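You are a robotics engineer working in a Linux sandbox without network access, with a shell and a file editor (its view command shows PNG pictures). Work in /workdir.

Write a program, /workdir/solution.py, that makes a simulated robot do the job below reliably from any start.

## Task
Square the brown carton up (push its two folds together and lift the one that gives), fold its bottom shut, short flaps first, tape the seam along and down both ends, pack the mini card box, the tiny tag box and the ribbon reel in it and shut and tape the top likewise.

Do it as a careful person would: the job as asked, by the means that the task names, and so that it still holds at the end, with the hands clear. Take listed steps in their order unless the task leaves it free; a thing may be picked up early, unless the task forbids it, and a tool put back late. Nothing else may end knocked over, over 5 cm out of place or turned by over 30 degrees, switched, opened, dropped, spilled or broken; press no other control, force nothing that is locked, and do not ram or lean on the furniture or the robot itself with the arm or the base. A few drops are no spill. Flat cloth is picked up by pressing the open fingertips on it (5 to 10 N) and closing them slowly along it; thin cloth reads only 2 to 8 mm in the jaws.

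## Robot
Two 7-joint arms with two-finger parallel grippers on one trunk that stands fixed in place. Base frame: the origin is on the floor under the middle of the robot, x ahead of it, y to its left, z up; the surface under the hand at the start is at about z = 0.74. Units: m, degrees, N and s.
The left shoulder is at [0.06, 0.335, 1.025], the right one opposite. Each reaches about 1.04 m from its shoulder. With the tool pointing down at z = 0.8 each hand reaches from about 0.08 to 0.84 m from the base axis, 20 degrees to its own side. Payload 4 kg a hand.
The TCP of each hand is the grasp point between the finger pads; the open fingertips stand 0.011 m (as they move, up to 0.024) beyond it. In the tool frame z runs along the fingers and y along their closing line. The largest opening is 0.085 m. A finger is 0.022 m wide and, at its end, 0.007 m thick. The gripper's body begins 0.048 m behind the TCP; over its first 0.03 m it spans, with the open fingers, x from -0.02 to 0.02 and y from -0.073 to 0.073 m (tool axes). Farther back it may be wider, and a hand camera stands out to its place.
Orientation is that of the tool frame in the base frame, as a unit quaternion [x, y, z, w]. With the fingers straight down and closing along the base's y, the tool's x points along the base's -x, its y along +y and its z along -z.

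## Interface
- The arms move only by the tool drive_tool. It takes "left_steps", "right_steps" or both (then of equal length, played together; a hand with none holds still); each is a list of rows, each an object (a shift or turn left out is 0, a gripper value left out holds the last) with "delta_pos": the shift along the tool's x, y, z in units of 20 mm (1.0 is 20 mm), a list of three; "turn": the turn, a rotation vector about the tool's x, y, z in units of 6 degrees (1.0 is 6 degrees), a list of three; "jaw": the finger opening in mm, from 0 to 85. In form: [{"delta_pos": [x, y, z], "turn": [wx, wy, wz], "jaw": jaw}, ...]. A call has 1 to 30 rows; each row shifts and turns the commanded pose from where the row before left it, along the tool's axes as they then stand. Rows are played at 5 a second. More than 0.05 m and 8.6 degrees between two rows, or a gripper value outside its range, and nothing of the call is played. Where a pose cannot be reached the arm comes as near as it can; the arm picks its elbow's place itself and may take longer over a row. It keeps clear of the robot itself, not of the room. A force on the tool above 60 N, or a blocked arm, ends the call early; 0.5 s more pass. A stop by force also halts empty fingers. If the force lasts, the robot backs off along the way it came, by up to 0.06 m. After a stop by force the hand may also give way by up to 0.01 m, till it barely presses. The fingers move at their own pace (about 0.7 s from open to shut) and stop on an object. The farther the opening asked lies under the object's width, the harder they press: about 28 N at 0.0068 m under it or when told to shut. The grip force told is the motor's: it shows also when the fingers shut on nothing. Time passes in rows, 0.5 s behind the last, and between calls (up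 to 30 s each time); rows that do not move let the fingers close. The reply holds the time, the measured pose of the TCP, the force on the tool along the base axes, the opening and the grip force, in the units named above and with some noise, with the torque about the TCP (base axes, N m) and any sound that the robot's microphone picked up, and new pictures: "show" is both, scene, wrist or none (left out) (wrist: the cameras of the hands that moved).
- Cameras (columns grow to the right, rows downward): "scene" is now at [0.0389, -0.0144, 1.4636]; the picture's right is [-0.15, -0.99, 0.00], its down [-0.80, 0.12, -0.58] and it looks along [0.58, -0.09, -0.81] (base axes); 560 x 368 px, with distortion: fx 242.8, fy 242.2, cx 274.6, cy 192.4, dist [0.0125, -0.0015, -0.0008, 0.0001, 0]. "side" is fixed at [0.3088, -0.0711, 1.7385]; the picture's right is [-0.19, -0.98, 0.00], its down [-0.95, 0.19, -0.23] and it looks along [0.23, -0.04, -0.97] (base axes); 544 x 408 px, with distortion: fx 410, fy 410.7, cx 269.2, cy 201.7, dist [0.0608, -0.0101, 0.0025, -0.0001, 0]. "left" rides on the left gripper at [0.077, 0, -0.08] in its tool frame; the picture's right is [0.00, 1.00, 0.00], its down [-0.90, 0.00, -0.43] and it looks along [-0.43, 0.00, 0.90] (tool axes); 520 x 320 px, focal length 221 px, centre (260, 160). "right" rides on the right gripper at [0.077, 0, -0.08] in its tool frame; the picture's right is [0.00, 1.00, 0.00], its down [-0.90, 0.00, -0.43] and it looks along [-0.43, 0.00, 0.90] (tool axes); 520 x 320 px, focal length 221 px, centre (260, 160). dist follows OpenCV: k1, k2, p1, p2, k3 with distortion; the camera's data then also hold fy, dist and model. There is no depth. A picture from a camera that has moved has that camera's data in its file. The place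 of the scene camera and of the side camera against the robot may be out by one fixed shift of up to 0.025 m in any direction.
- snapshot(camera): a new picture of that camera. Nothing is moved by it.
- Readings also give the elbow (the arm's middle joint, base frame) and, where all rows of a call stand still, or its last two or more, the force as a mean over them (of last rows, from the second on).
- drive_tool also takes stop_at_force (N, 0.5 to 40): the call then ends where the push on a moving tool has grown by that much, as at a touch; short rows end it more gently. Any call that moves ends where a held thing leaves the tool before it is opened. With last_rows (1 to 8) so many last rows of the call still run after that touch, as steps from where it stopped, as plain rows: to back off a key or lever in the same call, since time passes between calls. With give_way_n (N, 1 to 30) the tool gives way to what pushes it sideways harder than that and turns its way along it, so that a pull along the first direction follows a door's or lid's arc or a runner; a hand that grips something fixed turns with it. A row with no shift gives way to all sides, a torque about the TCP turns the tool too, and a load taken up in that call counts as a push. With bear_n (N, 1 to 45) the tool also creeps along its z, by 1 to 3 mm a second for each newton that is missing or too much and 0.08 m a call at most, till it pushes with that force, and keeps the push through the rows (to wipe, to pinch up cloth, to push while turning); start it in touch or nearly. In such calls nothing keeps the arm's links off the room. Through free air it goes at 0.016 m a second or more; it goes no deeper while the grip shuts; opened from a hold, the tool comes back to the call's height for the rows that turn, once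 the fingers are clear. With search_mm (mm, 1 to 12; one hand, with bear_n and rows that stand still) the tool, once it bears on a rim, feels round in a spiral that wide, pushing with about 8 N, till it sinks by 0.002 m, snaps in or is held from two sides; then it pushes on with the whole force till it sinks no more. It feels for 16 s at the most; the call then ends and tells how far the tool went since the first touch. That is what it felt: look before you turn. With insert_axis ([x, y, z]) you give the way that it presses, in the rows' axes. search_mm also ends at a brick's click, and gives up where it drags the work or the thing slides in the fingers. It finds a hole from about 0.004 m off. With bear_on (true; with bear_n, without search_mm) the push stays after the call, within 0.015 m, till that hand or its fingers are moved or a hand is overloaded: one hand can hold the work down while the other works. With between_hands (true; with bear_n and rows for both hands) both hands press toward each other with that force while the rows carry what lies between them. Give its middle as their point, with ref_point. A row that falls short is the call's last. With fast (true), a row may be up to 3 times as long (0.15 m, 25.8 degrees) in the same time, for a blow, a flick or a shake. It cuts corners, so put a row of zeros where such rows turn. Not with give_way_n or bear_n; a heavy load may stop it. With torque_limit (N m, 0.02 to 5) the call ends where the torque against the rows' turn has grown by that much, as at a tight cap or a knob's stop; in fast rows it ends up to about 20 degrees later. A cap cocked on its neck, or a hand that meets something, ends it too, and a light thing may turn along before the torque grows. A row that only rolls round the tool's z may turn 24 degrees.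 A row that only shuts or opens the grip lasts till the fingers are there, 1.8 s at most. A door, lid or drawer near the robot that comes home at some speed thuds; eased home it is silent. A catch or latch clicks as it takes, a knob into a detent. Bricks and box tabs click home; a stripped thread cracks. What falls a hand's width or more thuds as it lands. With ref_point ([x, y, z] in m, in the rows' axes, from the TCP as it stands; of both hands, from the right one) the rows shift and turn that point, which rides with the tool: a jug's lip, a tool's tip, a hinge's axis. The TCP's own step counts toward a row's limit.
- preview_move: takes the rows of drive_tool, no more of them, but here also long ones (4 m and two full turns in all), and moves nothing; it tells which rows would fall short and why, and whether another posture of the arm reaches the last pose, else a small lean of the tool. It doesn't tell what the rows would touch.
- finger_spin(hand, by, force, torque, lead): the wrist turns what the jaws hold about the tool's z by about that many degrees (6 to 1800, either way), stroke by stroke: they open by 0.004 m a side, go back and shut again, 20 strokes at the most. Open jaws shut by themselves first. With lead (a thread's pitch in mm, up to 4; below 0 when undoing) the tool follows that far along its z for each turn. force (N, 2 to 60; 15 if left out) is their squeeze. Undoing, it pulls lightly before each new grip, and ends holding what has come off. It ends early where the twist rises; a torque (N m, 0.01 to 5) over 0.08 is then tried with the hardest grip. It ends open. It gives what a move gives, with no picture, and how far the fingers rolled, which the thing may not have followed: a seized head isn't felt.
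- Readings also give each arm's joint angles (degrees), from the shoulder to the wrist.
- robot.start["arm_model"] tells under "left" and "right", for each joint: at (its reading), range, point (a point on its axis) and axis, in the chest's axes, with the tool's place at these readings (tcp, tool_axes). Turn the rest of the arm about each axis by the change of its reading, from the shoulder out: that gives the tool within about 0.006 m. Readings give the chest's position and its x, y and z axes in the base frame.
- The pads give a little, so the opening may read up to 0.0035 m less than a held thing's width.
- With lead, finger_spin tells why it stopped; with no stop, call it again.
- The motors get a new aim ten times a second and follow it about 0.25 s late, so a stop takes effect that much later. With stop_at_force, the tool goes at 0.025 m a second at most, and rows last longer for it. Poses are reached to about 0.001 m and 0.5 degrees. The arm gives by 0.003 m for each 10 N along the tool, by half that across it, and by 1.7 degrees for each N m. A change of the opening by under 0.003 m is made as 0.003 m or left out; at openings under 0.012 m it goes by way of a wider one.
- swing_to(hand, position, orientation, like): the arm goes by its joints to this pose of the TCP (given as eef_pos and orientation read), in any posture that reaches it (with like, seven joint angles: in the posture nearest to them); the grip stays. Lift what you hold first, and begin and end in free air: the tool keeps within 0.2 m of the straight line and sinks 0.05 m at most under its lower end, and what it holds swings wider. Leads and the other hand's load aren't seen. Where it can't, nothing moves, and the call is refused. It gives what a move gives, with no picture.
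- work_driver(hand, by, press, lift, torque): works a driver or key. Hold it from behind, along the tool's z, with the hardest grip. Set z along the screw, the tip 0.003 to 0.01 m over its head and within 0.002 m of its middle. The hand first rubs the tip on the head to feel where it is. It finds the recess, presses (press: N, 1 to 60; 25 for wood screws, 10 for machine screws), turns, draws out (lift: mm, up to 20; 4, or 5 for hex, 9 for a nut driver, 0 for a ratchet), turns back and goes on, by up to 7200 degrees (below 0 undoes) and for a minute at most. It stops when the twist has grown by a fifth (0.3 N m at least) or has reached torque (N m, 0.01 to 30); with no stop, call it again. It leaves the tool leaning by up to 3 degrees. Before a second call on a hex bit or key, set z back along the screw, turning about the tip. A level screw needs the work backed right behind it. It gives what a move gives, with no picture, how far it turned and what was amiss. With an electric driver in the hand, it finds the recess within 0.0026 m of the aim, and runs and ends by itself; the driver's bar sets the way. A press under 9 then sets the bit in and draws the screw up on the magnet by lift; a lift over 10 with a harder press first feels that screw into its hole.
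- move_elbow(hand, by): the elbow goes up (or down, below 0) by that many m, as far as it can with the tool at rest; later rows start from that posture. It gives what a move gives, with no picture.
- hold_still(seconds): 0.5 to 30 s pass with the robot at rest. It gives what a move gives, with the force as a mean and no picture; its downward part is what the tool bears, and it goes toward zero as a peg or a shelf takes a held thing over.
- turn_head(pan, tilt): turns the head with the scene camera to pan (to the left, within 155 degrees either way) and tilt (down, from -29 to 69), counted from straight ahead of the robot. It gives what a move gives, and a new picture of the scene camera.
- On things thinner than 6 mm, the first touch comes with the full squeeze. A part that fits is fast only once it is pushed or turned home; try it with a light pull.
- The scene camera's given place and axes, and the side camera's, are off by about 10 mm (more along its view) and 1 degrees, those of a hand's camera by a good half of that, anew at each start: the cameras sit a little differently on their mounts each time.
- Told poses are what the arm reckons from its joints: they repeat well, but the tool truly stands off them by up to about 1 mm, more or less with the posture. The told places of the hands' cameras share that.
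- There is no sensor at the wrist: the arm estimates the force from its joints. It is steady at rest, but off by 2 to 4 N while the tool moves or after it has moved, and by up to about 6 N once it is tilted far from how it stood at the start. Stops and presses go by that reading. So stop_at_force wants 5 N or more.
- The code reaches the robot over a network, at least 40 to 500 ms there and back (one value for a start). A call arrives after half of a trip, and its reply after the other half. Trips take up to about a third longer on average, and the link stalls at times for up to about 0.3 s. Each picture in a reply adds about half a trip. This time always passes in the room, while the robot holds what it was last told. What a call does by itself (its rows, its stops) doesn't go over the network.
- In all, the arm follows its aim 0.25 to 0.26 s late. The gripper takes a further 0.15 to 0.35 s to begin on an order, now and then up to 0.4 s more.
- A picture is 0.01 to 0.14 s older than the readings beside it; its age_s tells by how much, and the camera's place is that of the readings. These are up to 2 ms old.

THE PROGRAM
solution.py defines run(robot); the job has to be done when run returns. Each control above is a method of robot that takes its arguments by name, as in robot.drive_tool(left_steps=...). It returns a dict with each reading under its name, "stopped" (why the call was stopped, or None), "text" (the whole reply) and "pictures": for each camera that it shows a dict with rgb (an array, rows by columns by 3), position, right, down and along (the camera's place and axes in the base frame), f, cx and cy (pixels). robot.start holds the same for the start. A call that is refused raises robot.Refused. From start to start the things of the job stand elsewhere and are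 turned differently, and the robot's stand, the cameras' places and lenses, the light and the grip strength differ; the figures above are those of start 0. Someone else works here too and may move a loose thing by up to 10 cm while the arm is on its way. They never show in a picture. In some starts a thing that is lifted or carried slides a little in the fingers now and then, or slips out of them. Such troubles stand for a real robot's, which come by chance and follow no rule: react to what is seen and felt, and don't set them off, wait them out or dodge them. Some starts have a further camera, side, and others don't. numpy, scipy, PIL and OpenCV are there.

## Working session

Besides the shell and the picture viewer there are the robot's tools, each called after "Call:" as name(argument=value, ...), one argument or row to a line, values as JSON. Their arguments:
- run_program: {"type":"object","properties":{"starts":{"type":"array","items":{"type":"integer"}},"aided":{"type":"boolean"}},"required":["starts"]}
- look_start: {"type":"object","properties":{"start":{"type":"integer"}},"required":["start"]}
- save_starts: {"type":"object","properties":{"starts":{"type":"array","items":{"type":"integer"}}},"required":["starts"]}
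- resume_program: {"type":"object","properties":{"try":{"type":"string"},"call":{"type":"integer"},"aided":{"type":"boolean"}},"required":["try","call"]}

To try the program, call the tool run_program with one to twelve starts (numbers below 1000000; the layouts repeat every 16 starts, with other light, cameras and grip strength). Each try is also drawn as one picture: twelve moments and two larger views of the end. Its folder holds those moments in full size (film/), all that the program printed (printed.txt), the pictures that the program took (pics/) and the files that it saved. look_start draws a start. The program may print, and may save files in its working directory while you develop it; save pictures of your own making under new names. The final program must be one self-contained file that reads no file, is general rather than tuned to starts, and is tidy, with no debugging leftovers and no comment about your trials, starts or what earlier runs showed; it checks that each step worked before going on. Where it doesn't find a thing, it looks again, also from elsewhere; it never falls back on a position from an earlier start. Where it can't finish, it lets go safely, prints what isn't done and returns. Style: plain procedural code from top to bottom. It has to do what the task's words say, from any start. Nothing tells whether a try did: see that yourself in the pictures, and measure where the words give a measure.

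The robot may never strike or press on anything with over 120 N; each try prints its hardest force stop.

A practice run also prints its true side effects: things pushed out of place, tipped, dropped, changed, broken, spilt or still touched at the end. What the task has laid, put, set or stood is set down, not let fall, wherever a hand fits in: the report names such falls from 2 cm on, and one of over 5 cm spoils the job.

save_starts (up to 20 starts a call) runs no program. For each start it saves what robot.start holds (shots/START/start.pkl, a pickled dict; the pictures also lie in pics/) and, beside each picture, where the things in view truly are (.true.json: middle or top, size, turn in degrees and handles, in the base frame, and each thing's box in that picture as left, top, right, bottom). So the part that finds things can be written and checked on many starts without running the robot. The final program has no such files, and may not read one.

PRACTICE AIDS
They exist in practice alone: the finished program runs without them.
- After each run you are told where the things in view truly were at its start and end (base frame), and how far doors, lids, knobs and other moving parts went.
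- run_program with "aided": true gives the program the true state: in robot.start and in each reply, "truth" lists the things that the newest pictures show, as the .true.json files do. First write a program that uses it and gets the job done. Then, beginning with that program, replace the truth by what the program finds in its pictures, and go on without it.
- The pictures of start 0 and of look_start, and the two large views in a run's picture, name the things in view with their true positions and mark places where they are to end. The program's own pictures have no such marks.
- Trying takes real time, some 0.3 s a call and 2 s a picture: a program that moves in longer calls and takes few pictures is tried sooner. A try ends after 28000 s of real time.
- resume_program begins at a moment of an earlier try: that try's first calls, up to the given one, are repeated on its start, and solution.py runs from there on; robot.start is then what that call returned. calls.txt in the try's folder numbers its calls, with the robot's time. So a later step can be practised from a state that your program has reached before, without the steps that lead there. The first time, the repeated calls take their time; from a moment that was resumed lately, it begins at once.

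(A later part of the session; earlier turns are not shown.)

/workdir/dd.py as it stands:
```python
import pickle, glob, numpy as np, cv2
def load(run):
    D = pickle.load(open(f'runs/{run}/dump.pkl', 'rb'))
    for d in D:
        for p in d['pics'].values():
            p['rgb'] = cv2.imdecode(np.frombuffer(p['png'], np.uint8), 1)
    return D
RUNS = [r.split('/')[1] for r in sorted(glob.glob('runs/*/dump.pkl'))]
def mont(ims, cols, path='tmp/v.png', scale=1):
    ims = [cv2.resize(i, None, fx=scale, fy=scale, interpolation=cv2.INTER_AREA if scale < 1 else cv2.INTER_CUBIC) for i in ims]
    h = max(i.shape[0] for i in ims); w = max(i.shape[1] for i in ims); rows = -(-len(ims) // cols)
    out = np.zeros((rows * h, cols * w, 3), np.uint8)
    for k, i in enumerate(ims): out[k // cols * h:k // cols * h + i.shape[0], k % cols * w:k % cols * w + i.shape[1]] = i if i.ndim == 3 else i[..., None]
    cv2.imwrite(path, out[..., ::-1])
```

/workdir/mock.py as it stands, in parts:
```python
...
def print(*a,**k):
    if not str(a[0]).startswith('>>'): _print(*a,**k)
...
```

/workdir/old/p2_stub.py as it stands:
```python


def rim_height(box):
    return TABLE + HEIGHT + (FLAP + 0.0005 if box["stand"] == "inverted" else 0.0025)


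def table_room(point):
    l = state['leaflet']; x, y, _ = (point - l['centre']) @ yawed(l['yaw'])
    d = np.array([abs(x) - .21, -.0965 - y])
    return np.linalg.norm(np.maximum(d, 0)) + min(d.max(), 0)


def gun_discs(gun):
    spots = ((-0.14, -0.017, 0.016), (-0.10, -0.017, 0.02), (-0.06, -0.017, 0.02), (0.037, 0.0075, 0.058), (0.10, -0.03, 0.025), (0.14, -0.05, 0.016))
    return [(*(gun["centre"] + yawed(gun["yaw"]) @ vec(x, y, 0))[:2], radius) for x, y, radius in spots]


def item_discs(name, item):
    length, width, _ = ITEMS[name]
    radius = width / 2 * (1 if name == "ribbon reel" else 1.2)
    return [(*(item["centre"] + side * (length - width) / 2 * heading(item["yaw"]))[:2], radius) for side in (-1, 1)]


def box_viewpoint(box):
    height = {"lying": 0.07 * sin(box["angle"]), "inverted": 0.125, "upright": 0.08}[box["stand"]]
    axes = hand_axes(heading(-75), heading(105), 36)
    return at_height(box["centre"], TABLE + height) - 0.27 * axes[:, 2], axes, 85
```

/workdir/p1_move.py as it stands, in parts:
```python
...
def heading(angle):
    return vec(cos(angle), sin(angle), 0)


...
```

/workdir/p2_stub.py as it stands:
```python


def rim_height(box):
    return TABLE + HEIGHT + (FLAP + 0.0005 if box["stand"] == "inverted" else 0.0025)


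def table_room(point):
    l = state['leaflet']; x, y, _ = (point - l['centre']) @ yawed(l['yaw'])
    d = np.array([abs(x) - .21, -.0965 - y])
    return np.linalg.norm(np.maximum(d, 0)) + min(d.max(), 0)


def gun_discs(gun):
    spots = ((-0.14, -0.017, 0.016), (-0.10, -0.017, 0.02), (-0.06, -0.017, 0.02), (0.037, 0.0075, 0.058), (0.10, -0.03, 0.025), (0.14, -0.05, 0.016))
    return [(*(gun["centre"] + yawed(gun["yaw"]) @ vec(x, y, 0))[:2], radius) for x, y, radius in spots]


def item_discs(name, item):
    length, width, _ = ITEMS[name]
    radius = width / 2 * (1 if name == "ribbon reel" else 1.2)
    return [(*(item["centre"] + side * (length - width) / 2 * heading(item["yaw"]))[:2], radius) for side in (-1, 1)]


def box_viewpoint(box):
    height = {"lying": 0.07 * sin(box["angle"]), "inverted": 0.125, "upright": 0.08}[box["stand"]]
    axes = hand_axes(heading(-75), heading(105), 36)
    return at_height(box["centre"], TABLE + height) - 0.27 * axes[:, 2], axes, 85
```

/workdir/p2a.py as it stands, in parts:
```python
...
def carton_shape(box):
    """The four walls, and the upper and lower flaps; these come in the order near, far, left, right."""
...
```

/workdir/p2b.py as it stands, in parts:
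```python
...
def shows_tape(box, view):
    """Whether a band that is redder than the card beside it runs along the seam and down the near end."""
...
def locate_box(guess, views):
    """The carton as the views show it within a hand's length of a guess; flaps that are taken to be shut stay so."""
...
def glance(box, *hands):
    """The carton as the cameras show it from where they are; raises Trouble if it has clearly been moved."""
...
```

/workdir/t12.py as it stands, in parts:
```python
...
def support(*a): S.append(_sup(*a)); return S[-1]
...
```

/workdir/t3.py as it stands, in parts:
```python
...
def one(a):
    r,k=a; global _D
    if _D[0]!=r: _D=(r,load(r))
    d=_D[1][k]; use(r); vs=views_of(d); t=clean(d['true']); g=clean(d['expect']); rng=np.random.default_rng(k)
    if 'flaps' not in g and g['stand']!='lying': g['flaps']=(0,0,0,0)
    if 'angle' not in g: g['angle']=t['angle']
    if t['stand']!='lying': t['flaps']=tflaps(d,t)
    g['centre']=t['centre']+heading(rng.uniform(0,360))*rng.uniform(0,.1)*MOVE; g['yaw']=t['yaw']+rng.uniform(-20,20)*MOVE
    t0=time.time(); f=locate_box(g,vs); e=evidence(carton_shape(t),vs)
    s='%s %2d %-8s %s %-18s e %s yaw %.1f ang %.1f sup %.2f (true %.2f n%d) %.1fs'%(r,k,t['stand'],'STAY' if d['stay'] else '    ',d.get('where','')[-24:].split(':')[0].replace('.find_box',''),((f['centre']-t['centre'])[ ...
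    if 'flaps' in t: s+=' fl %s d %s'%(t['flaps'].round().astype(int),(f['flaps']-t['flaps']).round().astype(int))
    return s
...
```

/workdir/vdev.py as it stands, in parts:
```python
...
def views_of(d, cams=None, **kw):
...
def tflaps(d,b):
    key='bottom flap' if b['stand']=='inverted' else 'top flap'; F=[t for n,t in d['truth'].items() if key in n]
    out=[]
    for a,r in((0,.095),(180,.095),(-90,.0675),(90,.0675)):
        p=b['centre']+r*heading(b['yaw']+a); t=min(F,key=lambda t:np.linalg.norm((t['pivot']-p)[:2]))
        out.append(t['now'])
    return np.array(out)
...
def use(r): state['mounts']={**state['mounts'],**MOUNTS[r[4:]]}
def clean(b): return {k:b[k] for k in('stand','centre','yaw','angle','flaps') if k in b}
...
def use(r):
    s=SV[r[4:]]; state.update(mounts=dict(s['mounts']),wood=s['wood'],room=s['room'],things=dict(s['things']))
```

```bash
cd /workdir && export OMP_NUM_THREADS=1 OPENBLAS_NUM_THREADS=1 && cat > t13.py <<'E'
exec(open('vdev.py').read())
from multiprocessing import Pool
cv2.setNumThreads(1)
def one(a):
    r,k=a; global _D, look
    if _D[0]!=r: _D=(r,load(r))
    d=_D[1][k]; use(r); vs=views_of(d); t=clean(d['true']); g=clean(d['expect']); rng=np.random.default_rng(k)
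    if 'flaps' not in g and g['stand']!='lying': g['flaps']=(0,0,0,0)
    if 'angle' not in g: g['angle']=t['angle']
    if t['stand']!='lying': t['flaps']=tflaps(d,t)
    g['centre']=t['centre']+heading(rng.uniform(0,360))*rng.uniform(0,.1)*MOVE; g['yaw']=t['yaw']+rng.uniform(-20,20)*MOVE
    t0=time.time(); f=locate_box(g,vs); dt=time.time()-t0
    s='%s %2d %-3s %s e %s y%.1f a%.1f sup %.2f/%.2f %.0fs'%(r[-3:],k,t['stand'][:3],'STAY' if d['stay'] else '    ',((f['centre']-t['centre'])[:2]*1000).round(1),f['yaw']-t['yaw'],f['angle']-t['angle'],support(carton_shape(f),vs),support(carton_shape(t),vs),dt)
    if 'flaps' in t: s+=' fl %s d %s'%(t['flaps'].round().astype(int),(f['flaps']-t['flaps']).round().astype(int))
    if f['stand']!='lying' and min(f['flaps'][2:])>75: s+=' TAPE %s'%shows_tape(f,vs[0])
    look=lambda *c:vs
    for dx in (0,.03):
        try: q=glance({**f,'centre':f['centre']+dx*heading(k*50)}); s+=' | %.0f'%(1000*np.linalg.norm(q['centre']-t['centre']))
        except Trouble: s+=' | moved'
    return s.replace('  ',' ').replace('[ ','[')
_D=(None,None); MOVE=float(sys.argv[1])
jobs=[(r,k) for r in sys.argv[2:] for k,d in enumerate(load(r)) if d['tag']=='box']
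for s in Pool(2).imap(one,jobs): print(s,flush=True)
E
time python3 t13.py 1 043_start101 043_start106 047_start101
```

```text
101 7 lyi   e [-1.4 -1.1] y0.1 a0.3 sup 0.26/0.25 1s | 2 | moved
101 8 lyi   e [-1.9 -1. ] y-0.4 a0.3 sup 0.26/0.24 1s | 2 | moved
101 9 lyi   e [-0.5 -1.1] y0.3 a0.7 sup 0.24/0.23 1s | 1 | moved
101 10 inv   e [0.2 -1.1] y-0.0 a-0.4 sup 0.26/0.25 2s fl [0 0 0 0] d [1 -1 0 1] | 1 | moved
101 11 inv   e [1.9 -3. ] y0.3 a0.2 sup 0.29/0.24 2s fl [0 0 0 0] d [0 1 -2 2] | 4 | moved
101 12 inv   e [0.6 -3.4] y0.2 a0.2 sup 0.28/0.22 2s fl [0 0 0 0] d [0 1 -2 2] | 3 | moved
101 13 inv   e [1.5 -3.2] y0.7 a-0.0 sup 0.28/0.22 2s fl [0 0 0 0] d [1 0 -2 2] | 3 | moved
101 14 inv   e [1.4 -2.5] y-0.1 a0.2 sup 0.29/0.23 2s fl [0 0 0 0] d [0 1 -2 2] | 3 | moved
101 15 inv   e [0.1 -0.9] y0.3 a-0.1 sup 0.34/0.33 2s fl [87 84 -2 -1] d [0 -2 -1 0] | 1 | moved
101 16 inv   e [0.4 -0.6] y0.6 a0.1 sup 0.33/0.31 2s fl [88 88 52 53] d [-4 -2 -2 -1] | 1 | moved
101 18 inv   e [0.2 -0.6] y0.6 a0.3 sup 0.33/0.32 1s fl [88 88 52 53] d [-4 0 -2 -1] | 1 | moved
101 19 inv STAY e [-0.7 -0.4] y0.6 a-0.2 sup 0.27/0.25 1s fl [90 90 90 90] d [0 0 0 0] TAPE False | 1 | moved
101 23 inv   e [0.1 -0.8] y0.1 a0.2 sup 0.24/0.23 1s fl [90 90 90 90] d [0 0 0 0] TAPE True | 1 | moved
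101 24 upr   e [-0.2 -3.2] y0.2 a-0.2 sup 0.33/0.26 2s fl [0 0 0 1] d [1 1 -2 2] | 3 | moved
101 25 upr   e [0.5 -2.2] y0.3 a-0.2 sup 0.33/0.27 2s fl [0  0 -22 -26] d [1 0 0 0] | 2 | moved
101 28 upr STAY e [0.7 -0.7] y-0.1 a0.2 sup 0.29/0.27 2s fl [0  0 -22 -26] d [1 1 1 1] | 1 | moved
101 29 upr   e [0.4 -2.4] y0.1 a-0.1 sup 0.29/0.24 2s fl [0  0 -22 -26] d [1 0 0 0] | 2 | moved
101 32 upr STAY e [-0.9 -0.5] y0.3 a-0.1 sup 0.29/0.23 2s fl [0  0 -22 -26] d [1 1 1 1] | 1 | moved
101 33 upr   e [0.4 -2.2] y-0.0 a0.2 sup 0.28/0.22 2s fl [0  0 -22 -26] d [1 0 0 0] | 2 | moved
101 36 upr STAY e [-0.6 -0.8] y0.2 a0.4 sup 0.28/0.26 2s fl [0  0 -22 -26] d [1 1 0 1] | 1 | moved
101 37 upr   e [0.2 -1.9] y0.1 a0.2 sup 0.28/0.24 2s fl [0  0 -22 -26] d [1 0 0 0] | 2 | moved
101 38 upr   e [0.1 -1.7] y-0.3 a-0.0 sup 0.36/0.29 2s fl [75 79 -22 -26] d [-1 1 1 -1] | 2 | moved
106 7 lyi   e [-1.8 -0.1] y0.4 a0.3 sup 0.26/0.25 1s | 2 | moved
106 8 lyi   e [-3.2 -0.9] y0.0 a0.3 sup 0.26/0.23 1s | 3 | moved
106 9 lyi   e [-1.5 -0.3] y0.6 a0.7 sup 0.26/0.24 1s | 2 | moved
106 10 inv   e [-0.3 -0.7] y-0.1 a-0.5 sup 0.27/0.26 2s fl [0 0 0 0] d [1 -1 0 1] | 1 | moved
106 11 inv   e [-0.7 -2. ] y0.1 a-0.3 sup 0.28/0.23 2s fl [0 0 0 0] d [1 1 -1 2] | 2 | moved
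106 12 inv   e [-0. -2.5] y0.2 a-0.3 sup 0.27/0.23 2s fl [0 0 0 0] d [1 0 -1 2] | 2 | moved
106 13 inv   e [-1. -2.1] y-0.0 a-0.2 sup 0.28/0.23 2s fl [0 0 0 0] d [1 0 -1 2] | 2 | moved
106 14 inv   e [-0.5 -2.4] y-0.5 a-0.3 sup 0.28/0.22 2s fl [0 0 0 0] d [1 1 -1 2] | 2 | moved
106 15 inv   e [-0.3 -0.6] y0.3 a0.1 sup 0.33/0.32 2s fl [85 86 -2 -1] d [0 1 0 0] | 1 | moved
106 16 inv   e [-0.5 -0.4] y0.3 a-0.3 sup 0.33/0.33 2s fl [88 88 52 53] d [-2 -2 -2 -1] | 1 | moved
106 18 inv   e [0.3 -0.2] y0.2 a0.6 sup 0.31/0.32 1s fl [88 88 52 53] d [-6 -7 -4 27] | 0 | moved
106 19 inv STAY e [-29.8 60.5] y0.1 a-2.3 sup 0.19/0.20 1s fl [90 90 90 90] d [0 0 0 0] TAPE False | 67 | moved
106 23 inv   e [-2.4 -0.1] y0.1 a-0.0 sup 0.26/0.24 1s fl [90 90 90 90] d [0 0 0 0] TAPE True | 2 | moved
106 24 upr   e [-0.9 -2. ] y0.1 a-0.3 sup 0.31/0.27 2s fl [0 0 0 1] d [2 0 -1 1] | 2 | moved
106 25 upr   e [-1.7 -2.2] y-0.5 a0.1 sup 0.32/0.25 2s fl [0  0 -22 -26] d [1 0 1 0] | 3 | moved
106 28 upr STAY e [-1.1 -2.4] y-0.5 a0.1 sup 0.28/0.20 2s fl [0  0 -22 -26] d [1 -2 -2 1] | 3 | moved
106 29 upr   e [-1.8 -2.8] y-0.8 a0.7 sup 0.29/0.20 2s fl [0  0 -22 -26] d [2 0 0 1] | 3 | moved
106 32 upr STAY e [-2.7 -1.3] y-0.3 a-0.1 sup 0.28/0.16 2s fl [0  0 -22 -26] d [2 1 -1 0] | 3 | moved
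106 33 upr   e [-1.6 -2.7] y-0.7 a0.7 sup 0.30/0.21 2s fl [0  0 -22 -26] d [1 0 1 1] | 3 | moved
106 36 upr STAY e [-1.7 -1.8] y-0.3 a0.2 sup 0.28/0.20 2s fl [0  0 -22 -26] d [1 1 0 0] | 2 | moved
101 0 upr STAY e [-0.7 -0.5] y0.4 a-0.1 sup 0.31/0.25 2s fl [0  0 -22 -26] d [2 1 1 1] | 1 | moved
101 1 upr   e [0.5 -1.1] y0.3 a-0.3 sup 0.26/0.23 2s fl [0  0 -22 -26] d [1 1 1 0] | 1 | moved
101 4 upr STAY e [-0.8 -0.7] y0.3 a0.6 sup 0.28/0.25 2s fl [0  0 -22 -26] d [1 71 1 1] | 1 | moved
101 5 upr   e [1.7 -1.2] y-0.1 a-0.1 sup 0.28/0.24 2s fl [0  0 -22 -26] d [0 2 1 0] | 2 | moved
101 6 upr   e [-0.6 -1.3] y-0.9 a0.5 sup 0.36/0.31 2s fl [85 78 -22 -26] d [-1 0 1 -2] | 1 | moved
101 7 upr   e [0.7 -1.8] y0.6 a0.0 sup 0.37/0.34 2s fl [85 78  3 -21] d [0 0 -1 0] | 2 | moved
101 8 upr   e [1. -1.] y0.5 a0.1 sup 0.35/0.33 2s fl [85 78 -3 -21] d [-1 0 -2 0] | 1 | moved
101 9 upr   e [-0.1 -2. ] y-0.0 a-0.2 sup 0.37/0.34 2s fl [85 78  3 -21] d [1 -1 -1 -1] | 2 | moved
101 10 upr   e [0.2 -1.7] y0.2 a-0.1 sup 0.35/0.32 2s fl [85 81 -2 -21] d [-1 -1 -1 0] | 2 | moved
101 11 upr   e [-0.3 -0.9] y-0.3 a0.1 sup 0.34/0.34 1s fl [88 88 53 53] d [-2 -2 -2 -1] | 1 | moved
101 13 upr   e [-0.8 -1.1] y-0.2 a-0.3 sup 0.34/0.33 1s fl [88 88 53 53] d [-8 -5 -2 28] | 1 | moved
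101 14 upr STAY e [-1.8 -0.3] y-0.2 a0.9 sup 0.31/0.26 1s fl [90 90 90 90] d [0 0 0 0] TAPE False | 2 | moved
real	2m4.235s
user	3m57.788s
sys	0m4.597s
```

```bash
cd /workdir && cat mock.py; echo -----; cat dry.py; echo ----; cat mk_all.sh; ls runs/043_start106 runs/047_start101 | head -30; cat runs/043_start106/printed.txt | tail -5
```

```text
import sys, pickle, json, numpy as np
from multiprocessing import Pool
exec(open('p1_move.py').read()); exec(open('p2_stub.py').read()); exec(open('p3_job.py').read()); exec(open('clr.py').read())
def layout(s):
    th={}
    for c in ['scene','side','left','right']:
        try: j=json.load(open(f'shots/{s}/pics/000_{c}.true.json'))
        except Exception as e: continue
        for t in j['things']: th[t['name']]=t
    return th
def where():
    f=sys._getframe(); names=[]
    while f:
        if f.f_code.co_filename=='<string>' and f.f_code.co_name not in('go','move','move_both','swing','run'): names.append(f.f_code.co_name)
        f=f.f_back
    return '.'.join(n for n in names[::-1] if n!='shut_and_tape')
class Robot:
    class Refused(Exception): pass
    def __init__(s,start):
        s.start=start; s.q={h:vec(*start[h+'_joint angles']) for h in HANDS}; s.gap={h:85 for h in HANDS}; s.t=0; s.low={}; s.near={}; s.swings=[]
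        s.p={h:(vec(*start[h+'_eef_pos']),Rotation.from_quat(start[h+'_orientation']).as_matrix()) for h in HANDS}
    def reply(s):
        r={'stopped':None,'text':'','time':s.t}
        for h in HANDS: r.update({h+'_eef_pos':s.p[h][0],h+'_orientation':Rotation.from_matrix(s.p[h][1]).as_quat(),h+'_joint angles':s.q[h],h+'_finger_gap':s.gap[h]/1000,h+'_force':[0,0,0],h+'_ft_torque':[0,0,0]})
        return r
    def drive_tool(s,**kw):
        for i in range(30):
          for h in HANDS:
            for r in kw.get(h+'_steps',[])[i:i+1]:
                p,R=s.p[h]; s.p[h]=(p+R@vec(*r['delta_pos'])*.02,R@Rotation.from_rotvec(np.radians(vec(*r['turn'])*6)).as_matrix())
                if 'jaw' in r: s.gap[h]=r['jaw'] if r['jaw'] else 22
                q=inverse(h,s.p[h],s.q[h]); a=state['arms'][h]; k=where()+':'+h[0]
                if q is None:
                    s.low[k]=(-1,0); len(sys.argv)>1 and INFO.append("\n"+str((k,round(s.t),s.p[h][0].round(2),s.p[h][1][:,2].round(2),s.q[h].round()))); f=postures(h,s.p[h]); q=f[0] if f else s.q[h]
                else:
                    m=np.minimum(q-a['low'],a['high']-q); s.low[k]=min(s.low.get(k,(99,0)),(int(m.min()),int(m.argmin())+1))
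                if np.abs(q-s.q[h]).max()>20 and 'reach' not in k: s.low[k+'~']=min(s.low.get(k+'~',(0,0)),(-int(np.abs(q-s.q[h]).max()),int(np.abs(q-s.q[h]).argmax())+1))
                s.q[h]=q
                if i%3==0 and (h=='right' or 'right_steps' not in kw): s.near[k[:-2]]=min(s.near.get(k[:-2],(9,)),arm_gap(s.q['left'],s.q['right']))
        s.t+=.2*max(len(kw.get(h+'_steps',[])) for h in HANDS)+.8
        return s.reply()
    def swing_to(s,hand,position,orientation,like):
        for f in (.2,.4,.6,.8,1):
            q=dict(s.q); q[hand]=q[hand]+(vec(*like)-q[hand])*f; k=where()+'.swing'; s.near[k]=min(s.near.get(k,(9,)),arm_gap(q['left'],q['right']))
        s.t+=np.abs(vec(*like)-s.q[hand]).max()/50; s.ns=getattr(s,'ns',0)+1
        s.q[hand]=vec(*like); s.p[hand]=(vec(*position),Rotation.from_quat(orientation).as_matrix()); s.t+=1; k=where().replace('.reach','')+':'+hand[0]; s.swings+=[k]*(s.swings[-1:]!=[k]); return s.reply()
    def hold_still(s,seconds): s.t+=seconds; return s.reply()
def thing(n): t=T[n]; return {'centre':at_height(t['centre'],0),'yaw':t['yaw']}
def survey():
    for h in HANDS: park(h)
    c=thing('brown carton'); flat={'stand':'lying','centre':c['centre']+.0675*heading(c['yaw']),'yaw':c['yaw'],'angle':2}
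    state['discs']={n:item_discs(n,thing(n)) for n in ITEMS}; state['discs']['gun']=gun_discs(thing('red tape gun'))
    l=thing('carton leaflet') if 'carton leaflet' in T else {'centre':vec(.88,-.15,0),'yaw':-90}
    state['leaflet']=l
    INFO.append('sq %s->%s'%(np.r_[flat['centre'][:2],flat['yaw']].round(2),np.r_[squaring_place(flat)[0][:2],squaring_place(flat)[1]].round(2))); INFO.append('B %s %s'%(working_place()[0][:2].round(2),working_place()[1]))
    for h,az in (('left',(-120,0,120)),('right',(-120,0,120))):
        for a in az: reach(h,[viewpoint(h,at_height(flat['centre'],TABLE),.29,a)])
        park(h)
    return flat
def find_box(box,stay=False):
    if not stay:
        if state['robot'].gap['right']!=22 or aimed('right')[0][2]<1.11: park('right')
        reach('left',[box_viewpoint(box)])
    return box
def find_gun():
    g=thing('red tape gun'); reach('right',[viewpoint('right',at_height(g['centre'],TABLE+.03),.2)]); return g
def find_item(n,stay=False):
    i=thing(n)
    if not stay: reach('left',[viewpoint('left',at_height(i['centre'],TABLE+.03),.15)])
    return i
import os; TAU=float(os.environ.get('TAU',34))
def gun_in_hand(): return {'droop':TAU,'tcp':vec(-.053-.021*sin(TAU),-.017,-.023+.021*cos(TAU))-GUN_ROLLER,'tool':pitched(-TAU)@yawed(180)@DOWN}
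def push_at(*a): return 6
_print=print
def print(*a,**k):
    if not str(a[0]).startswith('>>'): _print(*a,**k)
def look_at_tape(box): pass
def look_at_far_end(box): pass
np.set_printoptions(suppress=True)
def check_held(n): pass
def one(s):
    global T,INFO; T=layout(s); INFO=[]; state.clear()
    r=Robot(pickle.load(open(f'shots/{s}/start.pkl','rb')))
    try: run(r)
    except Trouble as e:
        import traceback; INFO.append('TROUBLE %s in %s'%(e,[f.name for f in traceback.extract_tb(e.__traceback__)][2:]))
    return '%d t=%.0f %s\n     low: %s%s'%(s,r.t,' '.join(INFO),' '.join('%s=%d(q%d)'%(k,*v) for k,v in r.low.items() if v[0]<8)+'\n     near: '+' '.join('%s=%d(%s/%s)'%(k,v[0]*1000,*v[1:]) for k,v in r.near.items() if v[0]<.05),'\n     swings: '+' '.join(r.swings) if len(sys.argv)>1 else ' | %d swings'%r.ns)
if __name__=='__main__':
    for l in Pool(2).imap(one,[int(a) for a in sys.argv[1:]] or (0,2,6,7,8,10,12)): print(l,flush=True)
-----
# dry run of solution.py against a kinematic mock with the start's pictures and truth: catches plain errors
import sys, os, pickle, json, numpy as np
src=open('mock.py').read(); pre=src[:src.index('def thing(n)')].replace("exec(open('p1_move.py').read()); exec(open('p2_stub.py').read()); exec(open('p3_job.py').read());","os.chdir('tmp'); exec(open('../solution.py').read()); os.chdir('..');")
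exec(pre); INFO=[]; sys.argv=sys.argv[:1]
st=pickle.load(open('shots/0/start.pkl','rb')); st['truth']=list(layout(0).values())
Robot.snapshot=lambda s,camera:{'pictures':st['pictures'],'truth':st['truth'],'text':'','stopped':None}
Robot.turn_head=lambda s,**k:{**s.reply(),'pictures':st['pictures']}
os.chdir('tmp'); run(Robot(st)); os.system('tail -5 log.txt | cut -c1-200')
----
python3 mock.py 2>&1 | grep -v '^(' | sed -E 's/_flaps//g; s/fold_//g; s/[a-z_.]*=[2-4][0-9]\([a-z/]*\) ?//g; s/spread_long=1[0-9].knuck.cam.//; s/long=1[0-9].knuck.cam.//; s/sq .*B/B/; s/[a-z_.]*:[lr]=[67].q.. ?//g' | tr -s ' \n' | paste - - - | cut -c1-330
runs/043_start106:
calls.txt
dump.pkl
film
film.png
log.txt
pics
printed.txt
solution.py

runs/047_start101:
calls.txt
dump.pkl
film
film.png
log.txt
pics
printed.txt
solution.py
```

```bash
cd /workdir; for r in 047_start101 043_start106 043_start101; do echo == $r; grep -nE "lay_tape|TEXT|>> press" runs/$r/log.txt | sed -E 's/stage\.//; s/ q \[.*//; s/  +/ /g; s/\[ /[/g; s/>> TEXT //; s/ T \[.*\] g/ g/' | cut -c1-130 | grep -vE "reach| l \[" | head -44; done | head -100
```

```text
== 047_start101
155: #461 t1304 lay_tape:823 r [0.659 -0.158 0.98 ] e [-1 1 -1] 0.4 F [3 1 -5] g22.0
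156: #462 t1306 lay_tape.settle:297 r [0.66 -0.158 0.981] e [0 0 1] 0.7 F [3 1 -5] g22.0
157: #463 t1308 lay_tape:824 r [0.636 -0.166 0.983] e [4 1 2] 2.0 F [9 4 -6] g22.9
158:heard: rip
159:>> press (1, 0) 0.018 5.9339556481299764
160: #464 t1309 lay_tape:825 r [0.632 -0.167 0.989] e [3 0 2] 1.8 F [8 3 -7] g23.2
161:heard: rip
162: #465 t1310 lay_tape:825 r [0.628 -0.168 0.996] e [3 0 1] 1.7 F [8 3 -7] g23.2
163:heard: snap, rip
164: #466 t1311 lay_tape:825 r [0.625 -0.169 1.004] e [3 0 2] 1.7 F [8 4 -6] g23.2
165:heard: rip
166: #467 t1312 lay_tape:825 r [0.622 -0.17 1.011] e [4 0 2] 1.5 F [8 4 -6] g23.2
167: #468 t1314 lay_tape:825 r [0.618 -0.171 1.018] e [3 0 2] 1.6 F [8 3 -6] g23.2
168: #469 t1315 lay_tape:825 r [0.614 -0.171 1.025] e [3 0 2] 1.7 F [8 3 -7] g23.2
169:heard: rip
170: #470 t1316 lay_tape:825 r [0.611 -0.172 1.032] e [3 0 2] 1.5 F [6 4 -7] g23.2
171: #471 t1317 lay_tape:825 r [0.607 -0.173 1.04 ] e [3 0 3] 1.3 F [6 3 -4] g23.2
172: #472 t1320 lay_tape:825 r [0.589 -0.178 1.053] e [1 0 3] 0.3 F [5 2 -1] g22.0
173:heard: rip
174: #473 t1322 lay_tape:826 r [0.536 -0.192 1.05 ] e [1 0 3] 0.3 F [5 3 3] g22.0
175:heard: rip
178: #478 t1334 lay_tape:831 r [0.443 -0.215 1.05 ] e [1 2 4] 0.4 F [5 1 4] g22.0
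179:heard: rip, rip
181: #480 t1344 lay_tape:834 r [0.246 -0.268 0.987] e [1 1 0] 0.3 F [4 2 -6] g22.0
183: #482 t1346 lay_tape:837 r [0.244 -0.269 0.971] e [0 2 0] 0.4 F [5 2 -5] g22.0
184: #483 t1346 lay_tape.settle:297 r [0.244 -0.27 0.971] e [0 0 0] 0.6 F [4 3 -5] g22.0
185: #484 t1348 lay_tape:838 r [0.259 -0.265 0.971] e [-2 0 0] 1.7 F [-2 1 -5] g22.3
186:heard: rip
187:>> press (-1, 0) 0.011 4.229148528210286
188: #485 t1349 lay_tape:838 r [0.262 -0.264 0.971] e [-2 1 0] 1.7 F [-3 1 -5] g22.9
189:>> press (-1, 0) 0.01374068281078069 5.202128491811257
190: #486 t1350 lay_tape:838 r [0.263 -0.264 0.971] e [-2 0 0] 1.9 F [-3 2 -6] g23.2
191:>> press (-1, 0) 0.01530707945859469 5.231122031806583
192: #487 t1351 lay_tape:839 r [0.264 -0.264 0.963] e [-2 0 -1] 1.7 F [-1 2 -4] g23.5
193:heard: rip
194: #488 t1352 lay_tape:839 r [0.264 -0.264 0.957] e [-2 0 0] 1.6 F [-1 2 -4] g23.5
195: #489 t1353 lay_tape:839 r [0.264 -0.265 0.949] e [-2 0 -1] 1.6 F [-1 1 -5] g23.5
196: #490 t1355 lay_tape:839 r [0.264 -0.265 0.943] e [-2 0 0] 1.6 F [-1 0 -5] g23.5
197:heard: rip
198: #491 t1356 lay_tape:839 r [0.264 -0.265 0.936] e [-2 -1 0] 1.6 F [-1 1 -5] g23.5
199:heard: snap, rip
200: #492 t1357 lay_tape:839 r [0.264 -0.265 0.929] e [-2 -1 0] 1.6 F [-2 1 -4] g23.5
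201:heard: rip
202: #493 t1358 lay_tape:839 r [0.264 -0.265 0.922] e [-2 -1 0] 1.4 F [-2 2 -6] g23.5
== 043_start106
183: #183 t559 .lay_tape:822 r [0.597 -0.108 1.046] e [0 -1 -1] 0.3 F [-3 -2 -4] g22.0
184: #184 t561 .lay_tape:823 r [0.574 -0.121 1.048] e [4 0 1] 2.6 F [4 3 -6] g22.0
185:>> press (1, 0) 0.018 5.555677381617778
186: #185 t566 .lay_tape:824 r [0.532 -0.142 1.125] e [0 -1 0] 0.2 F [-1 -1 -5] g22.0
187:heard: rip, rip, rip
188: #186 t567 .lay_tape:826 r [0.533 -0.141 1.118] e [0 -1 1] 0.6 F [1 -2 -2] g22.0
189:>> press (0, -1) 0.004 2.6265455237514947
190: #187 t568 .lay_tape:826 r [0.533 -0.142 1.116] e [1 -2 1] 1.1 F [0 0 -1] g22.0
191:>> press (0, -1) 0.005911636345694056 3.7497756441748895
192: #188 t569 .lay_tape:826 r [0.533 -0.142 1.114] e [1 -1 1] 1.4 F [0 0 -2] g22.0
193:>> press (0, -1) 0.0075320648823894555 3.557569546451368
194: #189 t571 .lay_tape:827 r [0.481 -0.166 1.117] e [0 0 6] 0.5 F [1 -1 11] g22.0
195:heard: rip
198: #194 t582 .lay_tape:832 r [0.398 -0.21 1.117] e [3 0 6] 0.2 F [2 -1 12] g22.0
199:heard: rip, rip
201: #196 t592 .lay_tape:835 r [0.214 -0.303 1.053] e [1 0 0] 0.7 F [-2 -2 -5] g22.0
203: #198 t594 .lay_tape:838 r [0.212 -0.303 1.037] e [0 0 0] 0.2 F [-1 -2 -4] g22.0
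204: #199 t595 .lay_tape:839 r [0.225 -0.297 1.037] e [-3 -1 0] 2.2 F [-10 -7 -4] g22.3
205:heard: rip
206:>> press (-1, 0) 0.011 8.436148052532111
207: #200 t596 .lay_tape:839 r [0.224 -0.298 1.037] e [-2 -1 0] 2.1 F [-6 -5 -5] g22.3
208:>> press (-1, 0) 0.00866326959177159 6.71590899198014
209: #201 t599 .lay_tape:840 r [0.224 -0.298 0.982] e [-2 -1 1] 2.0 F [-10 -6 -4] g22.3
210:heard: rip, rip
211: #202 t601 .lay_tape:843 r [0.244 -0.287 1.003] e [-1 0 0] 1.2 F [-5 -4 -7] g22.3
212: #203 t603 .lay_tape:843 r [0.263 -0.277 1.021] e [-2 -1 1] 1.2 F [-11 -7 -2] g22.3
213:heard: snap
214: #204 t605 .lay_tape:846 r [0.23 -0.294 1.019] e [0 0 0] 0.2 F [0 0 -5] g22.3
215: #205 t609 .lay_tape:847 r [0.421 -0.441 1.12 ] e [1 -1 -1] 0.3 F [-3 -2 -4] g22.3
== 043_start101
192: #191 t599 .lay_tape:822 r [0.651 -0.138 1.045] e [0 0 -1] 0.1 F [4 2 -4] g22.0
193: #192 t601 .lay_tape:823 r [0.625 -0.146 1.048] e [2 1 2] 2.5 F [10 5 -4] g22.9
194:>> press (1, 0) 0.018 5.745180182146007
195: #193 t607 .lay_tape:824 r [0.582 -0.161 1.124] e [-1 0 0] 0.3 F [4 2 -6] g22.0
196:heard: rip, rip, rip
197: #194 t608 lay_tape.settle:297 r [0.584 -0.162 1.124] e [1 -1 0] 0.2 F [4 2 -7] g22.0
198: #195 t609 .lay_tape:826 r [0.584 -0.162 1.118] e [1 0 2] 0.9 F [5 3 -1] g22.0
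199:>> press (0, -1) 0.004 5.211992066237352
200: #196 t610 .lay_tape:826 r [0.584 -0.162 1.117] e [1 0 2] 1.4 F [6 4 -1] g22.0
201:>> press (0, -1) 0.005241335390234761 5.8311753694538355
202: #197 t611 .lay_tape:826 r [0.584 -0.162 1.116] e [1 0 2] 1.6 F [7 4 -1] g22.0
203:>> press (0, -1) 0.006322141775931915 5.932729085189899
204: #198 t613 .lay_tape:827 r [0.529 -0.18 1.116] e [0 1 5] 0.7 F [4 2 8] g22.0
205:heard: rip
208: #203 t624 .lay_tape:832 r [0.438 -0.212 1.111] e [0 0 0] 0.8 F [1 0 -3] g22.0
209:heard: rip, rip, rip
211: #205 t634 .lay_tape:835 r [0.245 -0.277 1.052] e [0 1 -2] 0.3 F [6 1 -7] g22.0
213: #207 t636 .lay_tape:838 r [0.244 -0.278 1.035] e [1 0 -2] 0.4 F [5 2 -7] g22.0
214: #208 t637 lay_tape.settle:297 r [0.243 -0.278 1.037] e [0 0 0] 0.4 F [4 2 -7] g22.0
215: #209 t639 .lay_tape:839 r [0.259 -0.273 1.038] e [-1 0 1] 0.8 F [2 1 -6] g22.0
216:>> press (-1, 0) 0.011 1.79712585007771
217: #210 t640 .lay_tape:839 r [0.262 -0.272 1.037] e [-1 0 0] 1.1 F [-1 0 -6] g22.0
218:heard: rip
219:>> press (-1, 0) 0.015 4.524060338507998
```

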